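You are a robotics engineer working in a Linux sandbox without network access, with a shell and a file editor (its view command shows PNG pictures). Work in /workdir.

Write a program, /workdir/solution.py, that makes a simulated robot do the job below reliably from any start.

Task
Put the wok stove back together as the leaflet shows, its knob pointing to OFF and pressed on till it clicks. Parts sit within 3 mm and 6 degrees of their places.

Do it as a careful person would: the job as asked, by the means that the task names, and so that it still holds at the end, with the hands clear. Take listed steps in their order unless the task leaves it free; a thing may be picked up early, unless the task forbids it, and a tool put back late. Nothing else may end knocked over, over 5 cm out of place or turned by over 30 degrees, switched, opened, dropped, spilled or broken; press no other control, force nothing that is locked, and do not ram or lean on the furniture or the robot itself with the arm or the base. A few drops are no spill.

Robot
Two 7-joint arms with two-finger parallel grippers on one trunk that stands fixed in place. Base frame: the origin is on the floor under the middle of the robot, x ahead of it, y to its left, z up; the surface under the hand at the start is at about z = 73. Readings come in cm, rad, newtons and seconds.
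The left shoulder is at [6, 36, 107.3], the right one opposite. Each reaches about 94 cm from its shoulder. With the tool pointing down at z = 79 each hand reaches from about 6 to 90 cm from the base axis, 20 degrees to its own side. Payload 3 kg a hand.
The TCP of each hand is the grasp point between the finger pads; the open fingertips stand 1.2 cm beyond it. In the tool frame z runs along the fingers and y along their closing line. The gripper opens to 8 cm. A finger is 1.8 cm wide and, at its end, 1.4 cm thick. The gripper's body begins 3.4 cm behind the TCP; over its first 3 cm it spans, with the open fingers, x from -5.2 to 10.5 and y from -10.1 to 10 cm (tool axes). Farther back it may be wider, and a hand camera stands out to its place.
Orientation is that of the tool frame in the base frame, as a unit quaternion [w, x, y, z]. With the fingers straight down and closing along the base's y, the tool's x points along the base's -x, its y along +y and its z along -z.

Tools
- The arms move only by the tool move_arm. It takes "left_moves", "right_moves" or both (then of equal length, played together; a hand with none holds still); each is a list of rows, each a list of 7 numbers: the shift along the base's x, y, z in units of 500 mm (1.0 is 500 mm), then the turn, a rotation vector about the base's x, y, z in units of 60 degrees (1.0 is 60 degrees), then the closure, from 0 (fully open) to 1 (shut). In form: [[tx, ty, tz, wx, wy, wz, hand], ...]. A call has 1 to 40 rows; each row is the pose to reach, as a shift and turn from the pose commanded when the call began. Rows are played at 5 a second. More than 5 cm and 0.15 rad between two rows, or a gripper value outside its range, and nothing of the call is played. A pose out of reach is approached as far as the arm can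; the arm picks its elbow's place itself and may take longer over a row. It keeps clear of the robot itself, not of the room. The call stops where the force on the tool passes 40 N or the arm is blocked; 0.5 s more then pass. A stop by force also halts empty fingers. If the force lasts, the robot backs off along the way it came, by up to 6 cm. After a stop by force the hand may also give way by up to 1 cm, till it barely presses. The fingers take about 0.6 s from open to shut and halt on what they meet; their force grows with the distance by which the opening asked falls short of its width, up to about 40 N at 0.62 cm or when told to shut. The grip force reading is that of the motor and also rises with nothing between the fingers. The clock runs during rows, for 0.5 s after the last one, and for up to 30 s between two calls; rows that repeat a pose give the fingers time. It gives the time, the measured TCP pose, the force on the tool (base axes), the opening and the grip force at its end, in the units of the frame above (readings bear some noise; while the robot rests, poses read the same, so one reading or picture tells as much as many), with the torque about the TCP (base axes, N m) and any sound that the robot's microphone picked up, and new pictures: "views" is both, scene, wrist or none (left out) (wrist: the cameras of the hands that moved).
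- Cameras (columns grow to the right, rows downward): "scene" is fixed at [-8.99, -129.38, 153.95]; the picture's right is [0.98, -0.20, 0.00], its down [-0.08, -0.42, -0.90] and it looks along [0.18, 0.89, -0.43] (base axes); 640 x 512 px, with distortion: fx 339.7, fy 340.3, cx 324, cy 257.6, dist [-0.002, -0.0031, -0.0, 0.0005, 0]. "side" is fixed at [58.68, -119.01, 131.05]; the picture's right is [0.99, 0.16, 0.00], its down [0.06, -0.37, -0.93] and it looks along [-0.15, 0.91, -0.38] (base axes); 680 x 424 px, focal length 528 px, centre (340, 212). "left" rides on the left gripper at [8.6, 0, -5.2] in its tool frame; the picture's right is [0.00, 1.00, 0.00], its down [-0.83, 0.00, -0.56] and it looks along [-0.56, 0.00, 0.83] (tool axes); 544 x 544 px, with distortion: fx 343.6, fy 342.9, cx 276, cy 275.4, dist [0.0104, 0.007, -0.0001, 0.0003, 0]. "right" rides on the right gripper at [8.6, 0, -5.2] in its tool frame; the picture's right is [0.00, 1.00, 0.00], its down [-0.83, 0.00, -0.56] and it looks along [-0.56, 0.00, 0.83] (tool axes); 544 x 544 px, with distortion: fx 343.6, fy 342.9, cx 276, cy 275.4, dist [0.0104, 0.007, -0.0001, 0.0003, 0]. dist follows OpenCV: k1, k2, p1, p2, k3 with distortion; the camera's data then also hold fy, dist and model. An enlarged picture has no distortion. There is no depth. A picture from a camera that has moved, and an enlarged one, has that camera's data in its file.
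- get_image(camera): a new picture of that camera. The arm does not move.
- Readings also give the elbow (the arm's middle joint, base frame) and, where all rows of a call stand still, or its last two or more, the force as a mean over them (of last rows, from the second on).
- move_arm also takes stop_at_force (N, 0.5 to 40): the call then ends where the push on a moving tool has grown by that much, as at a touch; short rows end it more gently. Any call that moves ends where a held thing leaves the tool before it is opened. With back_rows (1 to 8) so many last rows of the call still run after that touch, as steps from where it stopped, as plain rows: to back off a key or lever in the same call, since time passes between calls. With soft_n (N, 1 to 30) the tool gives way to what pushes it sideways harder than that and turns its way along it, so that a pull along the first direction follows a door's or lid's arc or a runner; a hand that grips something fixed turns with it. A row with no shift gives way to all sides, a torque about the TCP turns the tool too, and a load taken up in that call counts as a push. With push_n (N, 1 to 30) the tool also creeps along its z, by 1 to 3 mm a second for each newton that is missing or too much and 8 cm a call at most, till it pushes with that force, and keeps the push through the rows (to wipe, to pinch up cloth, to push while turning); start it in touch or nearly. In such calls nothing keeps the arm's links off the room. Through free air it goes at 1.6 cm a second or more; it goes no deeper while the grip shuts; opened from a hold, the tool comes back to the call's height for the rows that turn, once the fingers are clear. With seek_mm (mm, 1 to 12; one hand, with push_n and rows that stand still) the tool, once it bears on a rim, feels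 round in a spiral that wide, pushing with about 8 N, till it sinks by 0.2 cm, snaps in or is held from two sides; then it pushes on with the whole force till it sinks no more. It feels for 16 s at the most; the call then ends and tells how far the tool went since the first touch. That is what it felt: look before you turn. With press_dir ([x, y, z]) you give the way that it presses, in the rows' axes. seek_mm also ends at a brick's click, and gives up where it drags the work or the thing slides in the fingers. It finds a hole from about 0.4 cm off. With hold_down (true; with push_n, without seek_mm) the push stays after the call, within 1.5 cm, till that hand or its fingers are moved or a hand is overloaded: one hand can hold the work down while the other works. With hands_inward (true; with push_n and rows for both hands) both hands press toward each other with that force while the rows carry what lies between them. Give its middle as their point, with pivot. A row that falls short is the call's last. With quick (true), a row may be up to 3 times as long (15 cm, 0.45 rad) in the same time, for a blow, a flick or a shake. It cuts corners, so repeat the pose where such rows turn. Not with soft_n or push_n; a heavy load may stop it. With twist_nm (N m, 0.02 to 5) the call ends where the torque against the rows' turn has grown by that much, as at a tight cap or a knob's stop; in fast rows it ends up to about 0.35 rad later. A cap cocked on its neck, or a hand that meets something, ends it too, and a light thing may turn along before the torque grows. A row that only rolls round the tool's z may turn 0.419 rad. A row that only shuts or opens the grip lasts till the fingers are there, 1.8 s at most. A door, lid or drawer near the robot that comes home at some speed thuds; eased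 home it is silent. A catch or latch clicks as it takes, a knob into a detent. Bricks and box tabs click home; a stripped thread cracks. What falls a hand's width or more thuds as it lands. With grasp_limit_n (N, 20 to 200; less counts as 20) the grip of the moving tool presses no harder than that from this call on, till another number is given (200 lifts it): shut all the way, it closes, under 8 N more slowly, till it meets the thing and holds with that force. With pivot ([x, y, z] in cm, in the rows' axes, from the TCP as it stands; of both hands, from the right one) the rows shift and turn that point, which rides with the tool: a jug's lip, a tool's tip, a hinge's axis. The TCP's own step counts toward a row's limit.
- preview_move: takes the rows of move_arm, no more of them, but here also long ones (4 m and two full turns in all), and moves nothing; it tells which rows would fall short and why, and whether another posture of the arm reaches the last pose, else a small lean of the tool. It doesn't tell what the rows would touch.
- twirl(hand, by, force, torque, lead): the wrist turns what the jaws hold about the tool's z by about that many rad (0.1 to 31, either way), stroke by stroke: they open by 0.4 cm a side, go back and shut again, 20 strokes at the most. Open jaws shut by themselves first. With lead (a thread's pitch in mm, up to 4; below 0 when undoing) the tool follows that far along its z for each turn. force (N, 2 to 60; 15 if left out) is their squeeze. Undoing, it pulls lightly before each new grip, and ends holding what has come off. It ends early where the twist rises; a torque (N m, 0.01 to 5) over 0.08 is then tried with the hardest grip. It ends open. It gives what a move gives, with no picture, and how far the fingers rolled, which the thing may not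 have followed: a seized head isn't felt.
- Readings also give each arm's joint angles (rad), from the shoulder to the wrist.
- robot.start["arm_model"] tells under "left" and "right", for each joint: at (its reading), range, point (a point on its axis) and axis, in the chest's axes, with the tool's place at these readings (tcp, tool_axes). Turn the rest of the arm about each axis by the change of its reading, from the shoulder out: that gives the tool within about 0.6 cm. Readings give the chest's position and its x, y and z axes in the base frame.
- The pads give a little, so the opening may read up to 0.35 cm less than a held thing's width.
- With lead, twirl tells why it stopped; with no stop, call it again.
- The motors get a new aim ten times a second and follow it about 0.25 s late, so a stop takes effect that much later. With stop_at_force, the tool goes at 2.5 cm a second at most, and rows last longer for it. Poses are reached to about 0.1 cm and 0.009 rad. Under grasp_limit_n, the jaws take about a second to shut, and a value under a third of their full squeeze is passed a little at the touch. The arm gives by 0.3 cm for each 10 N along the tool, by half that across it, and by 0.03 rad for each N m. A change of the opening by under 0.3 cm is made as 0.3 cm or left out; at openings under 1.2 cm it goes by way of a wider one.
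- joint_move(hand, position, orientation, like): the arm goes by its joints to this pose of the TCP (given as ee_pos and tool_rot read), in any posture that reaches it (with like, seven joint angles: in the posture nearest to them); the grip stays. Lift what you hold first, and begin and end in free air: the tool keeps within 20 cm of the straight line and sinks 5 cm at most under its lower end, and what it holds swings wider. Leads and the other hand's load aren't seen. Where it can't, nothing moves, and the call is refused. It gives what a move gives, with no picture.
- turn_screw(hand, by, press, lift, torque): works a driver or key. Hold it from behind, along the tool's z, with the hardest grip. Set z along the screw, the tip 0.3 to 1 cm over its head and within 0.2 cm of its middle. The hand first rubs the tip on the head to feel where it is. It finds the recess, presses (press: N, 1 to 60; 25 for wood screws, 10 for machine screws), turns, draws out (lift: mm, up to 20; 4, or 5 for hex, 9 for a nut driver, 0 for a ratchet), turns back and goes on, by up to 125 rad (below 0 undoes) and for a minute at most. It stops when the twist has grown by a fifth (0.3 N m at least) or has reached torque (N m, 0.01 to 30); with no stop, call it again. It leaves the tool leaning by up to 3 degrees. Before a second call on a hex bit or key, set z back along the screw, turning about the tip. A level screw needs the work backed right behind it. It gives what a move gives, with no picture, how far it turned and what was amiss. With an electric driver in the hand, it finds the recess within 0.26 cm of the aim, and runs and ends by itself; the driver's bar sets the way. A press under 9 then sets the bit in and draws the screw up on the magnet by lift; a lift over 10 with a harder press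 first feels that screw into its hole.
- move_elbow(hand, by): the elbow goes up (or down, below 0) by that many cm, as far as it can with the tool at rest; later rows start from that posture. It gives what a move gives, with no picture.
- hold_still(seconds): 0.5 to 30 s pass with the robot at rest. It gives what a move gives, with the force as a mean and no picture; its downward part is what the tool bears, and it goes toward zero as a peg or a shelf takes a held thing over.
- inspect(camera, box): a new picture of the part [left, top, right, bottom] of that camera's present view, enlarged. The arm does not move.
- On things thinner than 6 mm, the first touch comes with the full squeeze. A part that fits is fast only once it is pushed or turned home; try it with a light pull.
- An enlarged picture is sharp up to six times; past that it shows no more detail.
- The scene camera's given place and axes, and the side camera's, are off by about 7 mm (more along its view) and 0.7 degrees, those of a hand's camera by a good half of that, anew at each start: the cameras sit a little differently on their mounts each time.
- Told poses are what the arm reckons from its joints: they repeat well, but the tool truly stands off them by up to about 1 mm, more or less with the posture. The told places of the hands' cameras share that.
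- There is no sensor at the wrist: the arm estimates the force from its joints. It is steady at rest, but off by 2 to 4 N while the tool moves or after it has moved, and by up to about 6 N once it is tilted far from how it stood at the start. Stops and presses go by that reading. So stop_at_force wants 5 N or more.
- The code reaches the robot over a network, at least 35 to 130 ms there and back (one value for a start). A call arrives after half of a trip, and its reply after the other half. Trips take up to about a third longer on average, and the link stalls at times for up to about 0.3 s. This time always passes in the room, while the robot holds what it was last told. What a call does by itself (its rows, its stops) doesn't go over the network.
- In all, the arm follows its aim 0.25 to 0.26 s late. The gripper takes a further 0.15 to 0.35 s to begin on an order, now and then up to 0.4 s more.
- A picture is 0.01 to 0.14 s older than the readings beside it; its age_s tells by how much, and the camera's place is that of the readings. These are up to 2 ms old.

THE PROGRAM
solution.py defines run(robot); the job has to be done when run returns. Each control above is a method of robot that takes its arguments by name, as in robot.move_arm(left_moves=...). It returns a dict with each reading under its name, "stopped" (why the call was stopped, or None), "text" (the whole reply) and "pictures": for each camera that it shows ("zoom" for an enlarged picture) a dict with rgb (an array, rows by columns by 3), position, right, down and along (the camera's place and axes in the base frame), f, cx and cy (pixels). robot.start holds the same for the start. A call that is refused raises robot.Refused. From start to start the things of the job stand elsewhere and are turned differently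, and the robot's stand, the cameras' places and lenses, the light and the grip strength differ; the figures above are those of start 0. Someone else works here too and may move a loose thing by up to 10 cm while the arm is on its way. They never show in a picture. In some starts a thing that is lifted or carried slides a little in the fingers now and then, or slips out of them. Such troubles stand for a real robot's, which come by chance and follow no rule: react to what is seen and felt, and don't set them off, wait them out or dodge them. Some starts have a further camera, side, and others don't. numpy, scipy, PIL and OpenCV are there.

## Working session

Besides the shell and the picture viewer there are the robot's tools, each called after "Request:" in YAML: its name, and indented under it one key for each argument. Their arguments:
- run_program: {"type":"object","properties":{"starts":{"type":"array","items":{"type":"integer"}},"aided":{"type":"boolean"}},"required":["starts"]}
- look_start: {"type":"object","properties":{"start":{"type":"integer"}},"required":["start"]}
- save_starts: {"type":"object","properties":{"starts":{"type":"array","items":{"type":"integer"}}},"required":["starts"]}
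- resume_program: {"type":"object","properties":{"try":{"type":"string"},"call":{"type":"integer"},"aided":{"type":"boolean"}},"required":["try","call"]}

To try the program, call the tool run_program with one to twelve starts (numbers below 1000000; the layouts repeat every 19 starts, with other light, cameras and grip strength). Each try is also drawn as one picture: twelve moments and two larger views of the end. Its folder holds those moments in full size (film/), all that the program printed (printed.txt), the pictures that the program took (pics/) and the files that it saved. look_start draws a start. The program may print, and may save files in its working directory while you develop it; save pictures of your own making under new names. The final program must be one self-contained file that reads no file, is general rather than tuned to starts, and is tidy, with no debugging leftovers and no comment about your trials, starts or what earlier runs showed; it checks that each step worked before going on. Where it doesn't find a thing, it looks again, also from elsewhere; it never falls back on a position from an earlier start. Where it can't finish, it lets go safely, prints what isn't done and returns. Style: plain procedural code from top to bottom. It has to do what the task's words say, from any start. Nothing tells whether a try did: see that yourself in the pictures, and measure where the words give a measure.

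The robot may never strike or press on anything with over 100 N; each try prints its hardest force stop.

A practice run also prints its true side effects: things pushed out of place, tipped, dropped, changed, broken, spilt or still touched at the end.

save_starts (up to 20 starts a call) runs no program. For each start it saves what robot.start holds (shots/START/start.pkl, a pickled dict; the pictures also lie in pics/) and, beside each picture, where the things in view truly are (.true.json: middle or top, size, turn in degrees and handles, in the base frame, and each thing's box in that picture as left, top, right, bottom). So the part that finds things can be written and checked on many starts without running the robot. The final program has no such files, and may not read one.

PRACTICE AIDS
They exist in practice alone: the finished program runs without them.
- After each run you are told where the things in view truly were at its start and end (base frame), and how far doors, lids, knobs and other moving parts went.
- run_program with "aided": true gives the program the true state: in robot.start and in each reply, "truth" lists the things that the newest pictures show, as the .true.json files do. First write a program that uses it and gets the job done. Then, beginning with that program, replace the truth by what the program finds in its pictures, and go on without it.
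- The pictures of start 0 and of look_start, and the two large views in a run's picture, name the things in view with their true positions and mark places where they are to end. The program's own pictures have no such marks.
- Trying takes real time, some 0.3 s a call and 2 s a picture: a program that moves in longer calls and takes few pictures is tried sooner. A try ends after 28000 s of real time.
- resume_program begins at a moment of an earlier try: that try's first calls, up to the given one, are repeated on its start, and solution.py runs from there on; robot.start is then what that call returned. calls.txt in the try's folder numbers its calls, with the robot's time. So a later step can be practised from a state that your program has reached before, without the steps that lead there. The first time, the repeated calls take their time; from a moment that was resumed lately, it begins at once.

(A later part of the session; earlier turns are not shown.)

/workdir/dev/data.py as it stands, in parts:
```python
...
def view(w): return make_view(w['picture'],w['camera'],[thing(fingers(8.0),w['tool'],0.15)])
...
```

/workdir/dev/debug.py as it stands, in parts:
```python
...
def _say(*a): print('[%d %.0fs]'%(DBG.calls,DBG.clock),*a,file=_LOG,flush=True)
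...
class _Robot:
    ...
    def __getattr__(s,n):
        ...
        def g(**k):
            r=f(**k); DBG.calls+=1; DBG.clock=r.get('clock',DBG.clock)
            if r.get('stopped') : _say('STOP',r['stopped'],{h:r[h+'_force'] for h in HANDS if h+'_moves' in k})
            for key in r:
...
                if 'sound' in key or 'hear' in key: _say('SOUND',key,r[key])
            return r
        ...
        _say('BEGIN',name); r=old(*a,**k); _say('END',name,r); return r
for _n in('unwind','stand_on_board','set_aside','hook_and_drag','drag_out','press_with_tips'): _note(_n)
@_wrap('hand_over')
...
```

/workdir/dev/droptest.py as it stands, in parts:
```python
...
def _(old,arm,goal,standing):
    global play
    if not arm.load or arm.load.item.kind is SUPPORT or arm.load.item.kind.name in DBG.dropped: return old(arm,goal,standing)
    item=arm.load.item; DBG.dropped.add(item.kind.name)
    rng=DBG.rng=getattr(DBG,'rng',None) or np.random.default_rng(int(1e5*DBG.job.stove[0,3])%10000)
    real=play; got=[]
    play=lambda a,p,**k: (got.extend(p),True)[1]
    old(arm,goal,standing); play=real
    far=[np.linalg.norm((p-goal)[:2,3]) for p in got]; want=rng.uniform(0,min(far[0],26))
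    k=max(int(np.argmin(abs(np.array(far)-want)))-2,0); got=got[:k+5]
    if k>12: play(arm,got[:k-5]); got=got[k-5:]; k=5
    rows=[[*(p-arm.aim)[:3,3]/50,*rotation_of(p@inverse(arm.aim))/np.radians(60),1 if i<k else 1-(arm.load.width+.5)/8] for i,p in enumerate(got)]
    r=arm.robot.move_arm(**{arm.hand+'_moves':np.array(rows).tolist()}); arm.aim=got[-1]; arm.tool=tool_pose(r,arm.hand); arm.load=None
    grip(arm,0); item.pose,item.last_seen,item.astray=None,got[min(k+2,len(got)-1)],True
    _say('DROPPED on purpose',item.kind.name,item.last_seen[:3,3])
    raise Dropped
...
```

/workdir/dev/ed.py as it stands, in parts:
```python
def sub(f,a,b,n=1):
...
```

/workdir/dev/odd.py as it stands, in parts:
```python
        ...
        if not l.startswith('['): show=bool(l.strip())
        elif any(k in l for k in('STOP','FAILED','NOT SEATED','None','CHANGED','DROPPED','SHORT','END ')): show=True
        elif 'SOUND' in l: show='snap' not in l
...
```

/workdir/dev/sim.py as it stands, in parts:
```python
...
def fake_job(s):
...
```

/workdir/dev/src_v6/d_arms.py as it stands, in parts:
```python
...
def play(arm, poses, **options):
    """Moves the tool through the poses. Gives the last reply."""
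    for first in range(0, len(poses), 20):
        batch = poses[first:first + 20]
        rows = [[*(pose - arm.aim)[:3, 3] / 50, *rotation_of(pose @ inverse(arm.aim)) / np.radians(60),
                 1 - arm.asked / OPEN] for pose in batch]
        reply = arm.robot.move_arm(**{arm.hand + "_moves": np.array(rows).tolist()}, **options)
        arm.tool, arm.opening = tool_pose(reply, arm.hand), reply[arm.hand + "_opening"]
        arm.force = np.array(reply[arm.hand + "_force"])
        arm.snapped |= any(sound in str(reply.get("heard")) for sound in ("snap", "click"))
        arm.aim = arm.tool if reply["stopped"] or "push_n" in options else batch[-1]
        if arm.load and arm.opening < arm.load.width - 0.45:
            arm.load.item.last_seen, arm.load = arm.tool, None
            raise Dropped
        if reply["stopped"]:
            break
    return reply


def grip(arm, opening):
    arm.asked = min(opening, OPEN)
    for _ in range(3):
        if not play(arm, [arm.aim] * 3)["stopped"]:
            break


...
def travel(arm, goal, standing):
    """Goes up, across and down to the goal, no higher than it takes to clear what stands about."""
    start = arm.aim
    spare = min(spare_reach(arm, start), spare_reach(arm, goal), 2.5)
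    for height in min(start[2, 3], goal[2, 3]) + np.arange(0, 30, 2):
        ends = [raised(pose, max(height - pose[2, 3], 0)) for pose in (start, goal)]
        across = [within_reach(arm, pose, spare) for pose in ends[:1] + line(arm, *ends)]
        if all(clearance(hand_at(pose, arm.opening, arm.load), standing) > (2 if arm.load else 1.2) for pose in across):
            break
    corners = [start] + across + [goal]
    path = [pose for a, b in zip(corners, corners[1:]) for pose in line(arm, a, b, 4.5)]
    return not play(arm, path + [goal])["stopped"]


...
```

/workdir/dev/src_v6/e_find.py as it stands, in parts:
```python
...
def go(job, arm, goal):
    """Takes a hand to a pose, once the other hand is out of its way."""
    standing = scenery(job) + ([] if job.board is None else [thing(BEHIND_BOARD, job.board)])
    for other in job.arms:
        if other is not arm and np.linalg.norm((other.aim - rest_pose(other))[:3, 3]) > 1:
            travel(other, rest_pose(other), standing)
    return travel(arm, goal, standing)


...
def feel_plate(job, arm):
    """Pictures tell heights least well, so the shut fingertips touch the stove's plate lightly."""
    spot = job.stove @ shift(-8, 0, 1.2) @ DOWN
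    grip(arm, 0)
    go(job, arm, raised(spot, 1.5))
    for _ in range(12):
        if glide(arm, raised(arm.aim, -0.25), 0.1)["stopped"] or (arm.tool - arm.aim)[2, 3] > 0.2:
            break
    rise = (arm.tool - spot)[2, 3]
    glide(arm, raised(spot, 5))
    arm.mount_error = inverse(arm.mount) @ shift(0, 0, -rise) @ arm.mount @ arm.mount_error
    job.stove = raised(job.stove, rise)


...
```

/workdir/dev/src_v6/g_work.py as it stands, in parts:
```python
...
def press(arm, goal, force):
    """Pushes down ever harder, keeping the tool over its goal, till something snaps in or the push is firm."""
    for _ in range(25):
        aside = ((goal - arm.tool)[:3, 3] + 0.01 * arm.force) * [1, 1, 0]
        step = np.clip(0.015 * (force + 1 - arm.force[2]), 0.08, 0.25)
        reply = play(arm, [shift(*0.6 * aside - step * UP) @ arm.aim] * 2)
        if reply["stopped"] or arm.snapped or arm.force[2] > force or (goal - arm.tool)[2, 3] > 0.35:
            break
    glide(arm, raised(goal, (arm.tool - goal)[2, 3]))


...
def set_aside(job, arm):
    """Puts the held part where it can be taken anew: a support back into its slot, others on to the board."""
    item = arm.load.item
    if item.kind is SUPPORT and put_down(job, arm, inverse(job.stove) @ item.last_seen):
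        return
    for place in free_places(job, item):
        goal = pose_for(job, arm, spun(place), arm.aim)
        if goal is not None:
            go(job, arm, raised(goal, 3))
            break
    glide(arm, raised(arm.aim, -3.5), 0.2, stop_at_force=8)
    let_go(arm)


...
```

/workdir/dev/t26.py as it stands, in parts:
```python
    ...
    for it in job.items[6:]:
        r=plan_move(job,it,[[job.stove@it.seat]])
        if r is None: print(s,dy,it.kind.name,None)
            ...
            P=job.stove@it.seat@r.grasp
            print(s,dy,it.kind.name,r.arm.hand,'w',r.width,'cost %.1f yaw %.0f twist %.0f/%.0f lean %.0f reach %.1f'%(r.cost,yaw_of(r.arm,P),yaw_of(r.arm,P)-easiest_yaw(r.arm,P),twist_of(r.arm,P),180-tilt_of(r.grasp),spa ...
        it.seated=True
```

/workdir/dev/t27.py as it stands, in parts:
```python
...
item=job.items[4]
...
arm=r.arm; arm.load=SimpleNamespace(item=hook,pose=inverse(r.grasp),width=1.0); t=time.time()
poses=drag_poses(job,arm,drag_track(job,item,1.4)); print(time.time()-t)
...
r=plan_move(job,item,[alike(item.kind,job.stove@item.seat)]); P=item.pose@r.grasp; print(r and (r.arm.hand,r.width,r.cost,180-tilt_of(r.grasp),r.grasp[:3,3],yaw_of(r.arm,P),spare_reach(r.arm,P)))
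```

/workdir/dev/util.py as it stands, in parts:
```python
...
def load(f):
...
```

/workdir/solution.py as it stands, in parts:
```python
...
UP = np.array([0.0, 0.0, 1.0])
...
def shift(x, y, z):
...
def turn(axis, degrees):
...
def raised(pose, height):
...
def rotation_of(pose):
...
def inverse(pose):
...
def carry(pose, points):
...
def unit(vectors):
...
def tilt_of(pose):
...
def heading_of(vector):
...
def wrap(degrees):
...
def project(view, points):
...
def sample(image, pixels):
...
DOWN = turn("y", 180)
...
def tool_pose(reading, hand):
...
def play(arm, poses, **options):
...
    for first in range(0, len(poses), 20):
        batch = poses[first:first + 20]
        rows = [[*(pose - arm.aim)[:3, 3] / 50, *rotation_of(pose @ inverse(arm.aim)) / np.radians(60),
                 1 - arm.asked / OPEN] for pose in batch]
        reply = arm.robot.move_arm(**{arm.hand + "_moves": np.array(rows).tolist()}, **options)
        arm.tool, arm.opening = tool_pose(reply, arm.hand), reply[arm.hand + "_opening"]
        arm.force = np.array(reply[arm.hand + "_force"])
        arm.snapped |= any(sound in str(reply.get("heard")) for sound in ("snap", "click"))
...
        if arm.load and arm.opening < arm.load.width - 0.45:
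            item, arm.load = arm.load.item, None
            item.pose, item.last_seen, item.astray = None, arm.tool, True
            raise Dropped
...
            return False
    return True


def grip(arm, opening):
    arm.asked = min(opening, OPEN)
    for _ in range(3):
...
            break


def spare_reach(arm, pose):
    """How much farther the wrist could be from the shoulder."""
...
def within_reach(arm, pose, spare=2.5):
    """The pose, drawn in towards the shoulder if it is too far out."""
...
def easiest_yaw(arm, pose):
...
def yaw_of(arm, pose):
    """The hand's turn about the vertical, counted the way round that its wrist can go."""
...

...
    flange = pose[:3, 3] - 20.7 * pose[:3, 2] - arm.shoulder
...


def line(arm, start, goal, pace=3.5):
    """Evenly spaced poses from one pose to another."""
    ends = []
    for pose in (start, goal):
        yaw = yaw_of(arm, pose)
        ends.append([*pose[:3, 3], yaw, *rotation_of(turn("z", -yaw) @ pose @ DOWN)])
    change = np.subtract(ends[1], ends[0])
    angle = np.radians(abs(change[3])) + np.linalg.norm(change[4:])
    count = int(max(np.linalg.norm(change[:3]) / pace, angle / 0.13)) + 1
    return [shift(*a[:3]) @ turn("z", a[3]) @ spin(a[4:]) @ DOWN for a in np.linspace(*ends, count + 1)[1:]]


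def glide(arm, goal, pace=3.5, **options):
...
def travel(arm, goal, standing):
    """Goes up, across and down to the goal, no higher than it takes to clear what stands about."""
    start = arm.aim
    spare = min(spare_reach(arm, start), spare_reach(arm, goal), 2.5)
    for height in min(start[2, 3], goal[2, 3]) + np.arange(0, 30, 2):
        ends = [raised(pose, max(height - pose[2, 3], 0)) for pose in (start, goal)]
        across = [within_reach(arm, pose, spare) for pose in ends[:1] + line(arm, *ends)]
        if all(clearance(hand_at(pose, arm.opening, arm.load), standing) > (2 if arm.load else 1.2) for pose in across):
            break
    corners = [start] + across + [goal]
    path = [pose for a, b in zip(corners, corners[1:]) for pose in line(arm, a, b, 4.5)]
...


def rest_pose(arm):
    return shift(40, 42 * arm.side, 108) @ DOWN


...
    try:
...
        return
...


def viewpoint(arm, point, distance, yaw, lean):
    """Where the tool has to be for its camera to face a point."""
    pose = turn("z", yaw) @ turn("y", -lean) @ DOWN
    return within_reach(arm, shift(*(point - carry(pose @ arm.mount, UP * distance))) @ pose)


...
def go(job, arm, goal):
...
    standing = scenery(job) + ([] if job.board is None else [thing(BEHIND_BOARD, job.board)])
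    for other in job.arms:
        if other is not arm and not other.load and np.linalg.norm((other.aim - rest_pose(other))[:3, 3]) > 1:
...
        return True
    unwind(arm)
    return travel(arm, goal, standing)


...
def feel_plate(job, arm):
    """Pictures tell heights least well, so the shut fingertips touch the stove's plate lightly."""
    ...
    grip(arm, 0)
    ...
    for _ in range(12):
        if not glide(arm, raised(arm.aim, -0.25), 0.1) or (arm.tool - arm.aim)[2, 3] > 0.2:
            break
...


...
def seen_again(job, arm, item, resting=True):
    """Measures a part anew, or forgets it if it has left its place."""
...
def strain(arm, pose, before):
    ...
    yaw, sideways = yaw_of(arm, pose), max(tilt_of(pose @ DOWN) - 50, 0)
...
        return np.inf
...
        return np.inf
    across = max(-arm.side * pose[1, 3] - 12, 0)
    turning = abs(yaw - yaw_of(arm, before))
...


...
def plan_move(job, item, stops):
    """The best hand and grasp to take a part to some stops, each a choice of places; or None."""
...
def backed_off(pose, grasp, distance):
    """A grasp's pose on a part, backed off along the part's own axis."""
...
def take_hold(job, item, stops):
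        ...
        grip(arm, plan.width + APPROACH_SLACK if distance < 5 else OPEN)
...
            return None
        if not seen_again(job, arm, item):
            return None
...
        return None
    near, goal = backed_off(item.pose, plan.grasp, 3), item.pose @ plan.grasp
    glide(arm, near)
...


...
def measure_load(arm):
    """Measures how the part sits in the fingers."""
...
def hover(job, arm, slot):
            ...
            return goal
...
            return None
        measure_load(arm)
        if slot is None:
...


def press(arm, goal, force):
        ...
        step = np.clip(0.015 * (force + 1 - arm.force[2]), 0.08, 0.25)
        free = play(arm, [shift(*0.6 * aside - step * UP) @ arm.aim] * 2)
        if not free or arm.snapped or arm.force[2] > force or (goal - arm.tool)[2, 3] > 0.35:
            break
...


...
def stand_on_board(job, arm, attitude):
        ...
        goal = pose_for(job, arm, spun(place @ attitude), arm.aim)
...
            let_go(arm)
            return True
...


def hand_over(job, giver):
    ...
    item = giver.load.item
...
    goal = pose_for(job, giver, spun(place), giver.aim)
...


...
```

```bash
cd /workdir/dev && python3 - <<'E'
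from ed import sub
sub('d','"""Moves the tool through the poses. Gives the last reply."""','"""Moves the tool through the poses. Tells whether it got to the last one."""')
sub('d','''        arm.aim = arm.tool if reply["stopped"] or "push_n" in options else batch[-1]
''','''        fell_short = "out of reach" in reply["text"]
        arm.aim = arm.tool if reply["stopped"] or fell_short or "push_n" in options else batch[-1]
''')
sub('d','''        if reply["stopped"]:
            break
    return reply
''','''        miss = inverse(batch[-1]) @ arm.aim
        if reply["stopped"] or fell_short and np.linalg.norm([*miss[:3, 3], *10 * rotation_of(miss)]) > 1:
            return False
    return True
''')
sub('d','if not play(arm, [arm.aim] * 3)["stopped"]:','if play(arm, [arm.aim] * 3):')
sub('d','return not play(arm, path + [goal])["stopped"]','return play(arm, path + [goal])')
sub('e','if glide(arm, raised(arm.aim, -0.25), 0.1)["stopped"] or','if not glide(arm, raised(arm.aim, -0.25), 0.1) or')
sub('g','reply = play(arm, [shift(*0.6 * aside','free = play(arm, [shift(*0.6 * aside')
sub('g','if reply["stopped"] or arm.snapped','if not free or arm.snapped')
sub('d','''def line(arm, start''','''def twist_of(arm, pose):
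    """How far the wrist's last joint is from the middle of its range, with the elbow up."""
    flange = pose[:3, 3] - 20.7 * pose[:3, 2] - arm.shoulder
    outward, span = unit(flange), np.clip(71.9 - spare_reach(arm, pose), 20, 71.8)
    rise = np.arccos((32.6 ** 2 + span ** 2 - 39.3 ** 2) / (2 * 32.6 * span))
    elbow = 32.6 * (np.cos(rise) * outward + np.sin(rise) * unit(UP - outward[2] * outward))
    by_yaw = yaw_of(arm, pose) - easiest_yaw(arm, pose)
    return by_yaw + wrap(heading_of((elbow - flange) @ pose[:3, :3]) + 45 * arm.side - by_yaw)


def line(arm, start''')
sub('d','''def viewpoint(''','''def rest_pose(arm):
    return shift(40, 42 * arm.side, 108) @ DOWN


def unwind(arm):
    """Takes the hand up and back to its rest by the joints, into the posture that the arm began in."""
    glide(arm, raised(arm.aim, max(100 - arm.aim[2, 3], 0)))
    try:
        reply = arm.robot.joint_move(hand=arm.hand, position=rest_pose(arm)[:3, 3].tolist(), orientation=[0, 0, 1, 0],
                                     like=list(arm.robot.start[arm.hand + "_joint angles"]))
    except arm.robot.Refused:
        return
    arm.aim = arm.tool = tool_pose(reply, arm.hand)


def viewpoint(''')
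sub('e','''def rest_pose(arm):
    return shift(40, 42 * arm.side, 108) @ DOWN


''','')
sub('e','''    """Takes a hand to a pose, once the other hand is out of its way."""''','''    """Takes a hand to a pose, once the other hand is out of its way. Tells whether it got there."""''')
sub('e','''            travel(other, rest_pose(other), standing)
    return travel(arm, goal, standing)
''','''            if not travel(other, rest_pose(other), standing):
                unwind(other)
    if travel(arm, goal, standing):
        return True
    unwind(arm)
    return travel(arm, goal, standing)
''')
sub('f','''    twist = abs(yaw - easiest_yaw(arm, pose)) + 1.2 * sideways
    if reach < 0.4 or twist > 150 or sideways > 50:
        return np.inf
''','''    if reach < 0.4 or sideways > 50 or abs(yaw - easiest_yaw(arm, pose)) > 160:
        return np.inf
    twist = abs(twist_of(arm, pose)) + 2.1 * sideways
    if twist > 150:
        return np.inf
''')
sub('g','''        go(job, arm, within_reach(arm, backed_off(item.pose, plan.grasp, distance), 0.4))
        if not seen_again(job, arm, item):
            return None
''','''        planned_for = item.pose
        if not go(job, arm, within_reach(arm, backed_off(item.pose, plan.grasp, distance), 0.4)):
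            return None
        if not seen_again(job, arm, item):
            return None
    if tilt_of(inverse(planned_for) @ item.pose) > 12:
        return None
''')
sub('g','''        go(job, arm, raised(over, 0.5))
        glide(arm, over)
''','''        if not (go(job, arm, raised(over, 0.5)) and glide(arm, over)):
            return None
''')
sub('g','''        if goal is not None:
            go(job, arm, raised(goal, 3))
            measure_load(arm)
            glide(arm, raised(arm.aim, -3.5), 0.2, stop_at_force=8)
''','''        if goal is not None and go(job, arm, raised(goal, 3)):
            glide(arm, raised(goal, -2.0), 0.2, stop_at_force=8)
''')
sub('g','place = shift(*carry(job.stove, [-25, 0, 13])) @ turn("x", 90 * giver.side)','place = shift(58, 0, job.stove[2, 3] + 21) @ turn("x", 90 * giver.side)')
sub('debug.py','''            for key in r:
''','''            for key in r:
                if 'out of reach' in key: _say('SHORT',key[:5],str(r[key])[:120])
''')
sub('debug.py',"for _n in('stand_on_board',","for _n in('unwind','stand_on_board',")
sub('odd.py',"'DROPPED',","'DROPPED','SHORT',")
sub('droptest.py','dict(stopped=None))[1]','True)[1]')
sub('t26.py','plan_move(job,it,it.seat)','plan_move(job,it,[[job.stove@it.seat]])')
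sub('t26.py','''lean %.0f reach %.1f'%(r.cost,yaw_of(r.arm,P),''','''twist %.0f/%.0f lean %.0f reach %.1f'%(r.cost,yaw_of(r.arm,P),yaw_of(r.arm,P)-easiest_yaw(r.arm,P),twist_of(r.arm,P),''')
E
python3 build.py debug droptest; cat > t28.py <<'E'
from sim import *
job=fake_job(0); a=job.arms[0]
for x,z,J in((52,96,{-83:-1.1,-113:-.6,-53:-1.5}),(58,100,{-79:-.9,-109:-.4,-19:-1.9,-49:-1.5}),(64,104,{-76:-.8,-106:-.3,-16:-1.8,-46:-1.3})):
    for roll in range(-180,180,30):
        G=shift(x,0,z)@turn('x',90*a.side)@turn('z',roll); tw=int(yaw_of(a,G)-easiest_yaw(a,G))
        if tw in J: print(tw,'model %.0f true %.0f'%(twist_of(a,G),-np.degrees(J[tw]+.785)),end='; ')
print()
for a,j in zip(job.arms,(0.161,0.353)): print('start model %.0f true %.0f'%(twist_of(a,a.tool),a.side*np.degrees(j+.785)))
ims=[]
for name,r,h in(('flame_ring',5.2,1.4),('burner_crown',2.05,2.6)):
    prof=[]
    for f in sorted(glob.glob('/workdir/runs/032_*/v*_%s.pkl'%name)):
        w=load(f)
        if w.score<0.75 or w.held: continue
        eye=carry(inverse(w.pose),w.camera[:3,3])
        if np.hypot(*eye[:2])<r+6 or np.linalg.norm(eye)>26: continue
        an=np.arctan2(eye[1],eye[0])+np.linspace(-.7,.7,200); zs=np.arange(0,h+.01,.1)
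        P=np.stack([r*np.cos(an)[None]+0*zs[:,None],r*np.sin(an)[None]+0*zs[:,None],zs[:,None]+0*an[None]],-1)
        L=sample(w.view.image,project(w.view,carry(w.pose,P))).sum(2); c=abs(np.diff(L,axis=1)).mean(1); prof.append(c/c.max())
    print(name,len(prof)); print(np.median(prof,0))
E
OMP_NUM_THREADS=1 python3 t28.py; OMP_NUM_THREADS=1 python3 t26.py 5 | head -5; OMP_NUM_THREADS=1 python3 t27.py | sed -n '1p;3p;21,22p'
```

```text
-83 model 9 true 18; -113 model -21 true -11; -53 model 39 true 41; -79 model 0 true 7; -109 model -30 true -22; -19 model 60 true 64; -49 model 30 true 41; -76 model -8 true 1; -106 model -38 true -28; -16 model 52 true 58; -46 model 22 true 30; 
start model -54 true -54
start model 67 true 65
flame_ring 0
nan
burner_crown 34
[0.23 0.19 0.15 0.16 0.16 0.19 0.17 0.29 0.95 0.97 0.95 0.95 0.95 0.96 0.96 0.97 0.97 0.98 0.44 0.17 0.18 0.17 0.16 0.17 0.16 0.36 0.25]
5 0 wok support left w 1.0 cost 11.3 yaw -45 twist 26/19 lean 30 reach 1.3 [-2.    0.    7.99]
5 0 wok support left w 1.0 cost 8.7 yaw -135 twist -72/-53 lean 40 reach 1.2 [0.  0.  7.3]
5 0 wok support left w 1.0 cost 0.9 yaw -135 twist -59/-59 lean 0 reach 3.5 [0. 0. 7.]
5 0 wok support left w 1.0 cost 3.2 yaw -45 twist 21/21 lean 0 reach 9.9 [0. 0. 7.]
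5 0 gas knob right w 3.8 cost 1.6 yaw 180 twist 102/102 lean 0 reach 9.0 [0.   0.   1.55]
[59.8 17.5 74.2] ('left', 1.0, np.float64(12.615636141831887), np.float64(39.99999999999997), array([-2. ,  0. ,  8.5])) 4.41771674156189
[85.19 -1.81 82.9 ] [87.12 -2.34 74.4 ] -195 2.6 0.65
[87.22 23.94 82.9 ] [89.22 24.   74.4 ] -178 8.1 3.50
('left', 4.1, np.float64(18.456588731427587), np.float64(30.0), array([0.  , 0.  , 3.17]), np.float64(-7.105427357601002e-15), np.float64(3.418274156124795))
numpy/_core/fromnumeric.py:3860: RuntimeWarning: Mean of empty slice.
  return _methods._mean(a, axis=axis, dtype=dtype,
numpy/_core/_methods.py:144: RuntimeWarning: invalid value encountered in scalar divide
  ret = ret.dtype.type(ret / rcount)
```

```bash
cd /workdir; wc -l dev/src/*.py
```

```text
  271 dev/src/a_geometry.py
  158 dev/src/b_vision.py
  157 dev/src/c_search.py
  188 dev/src/d_arms.py
  239 dev/src/e_find.py
   99 dev/src/f_plan.py
  310 dev/src/g_work.py
 1422 total
```

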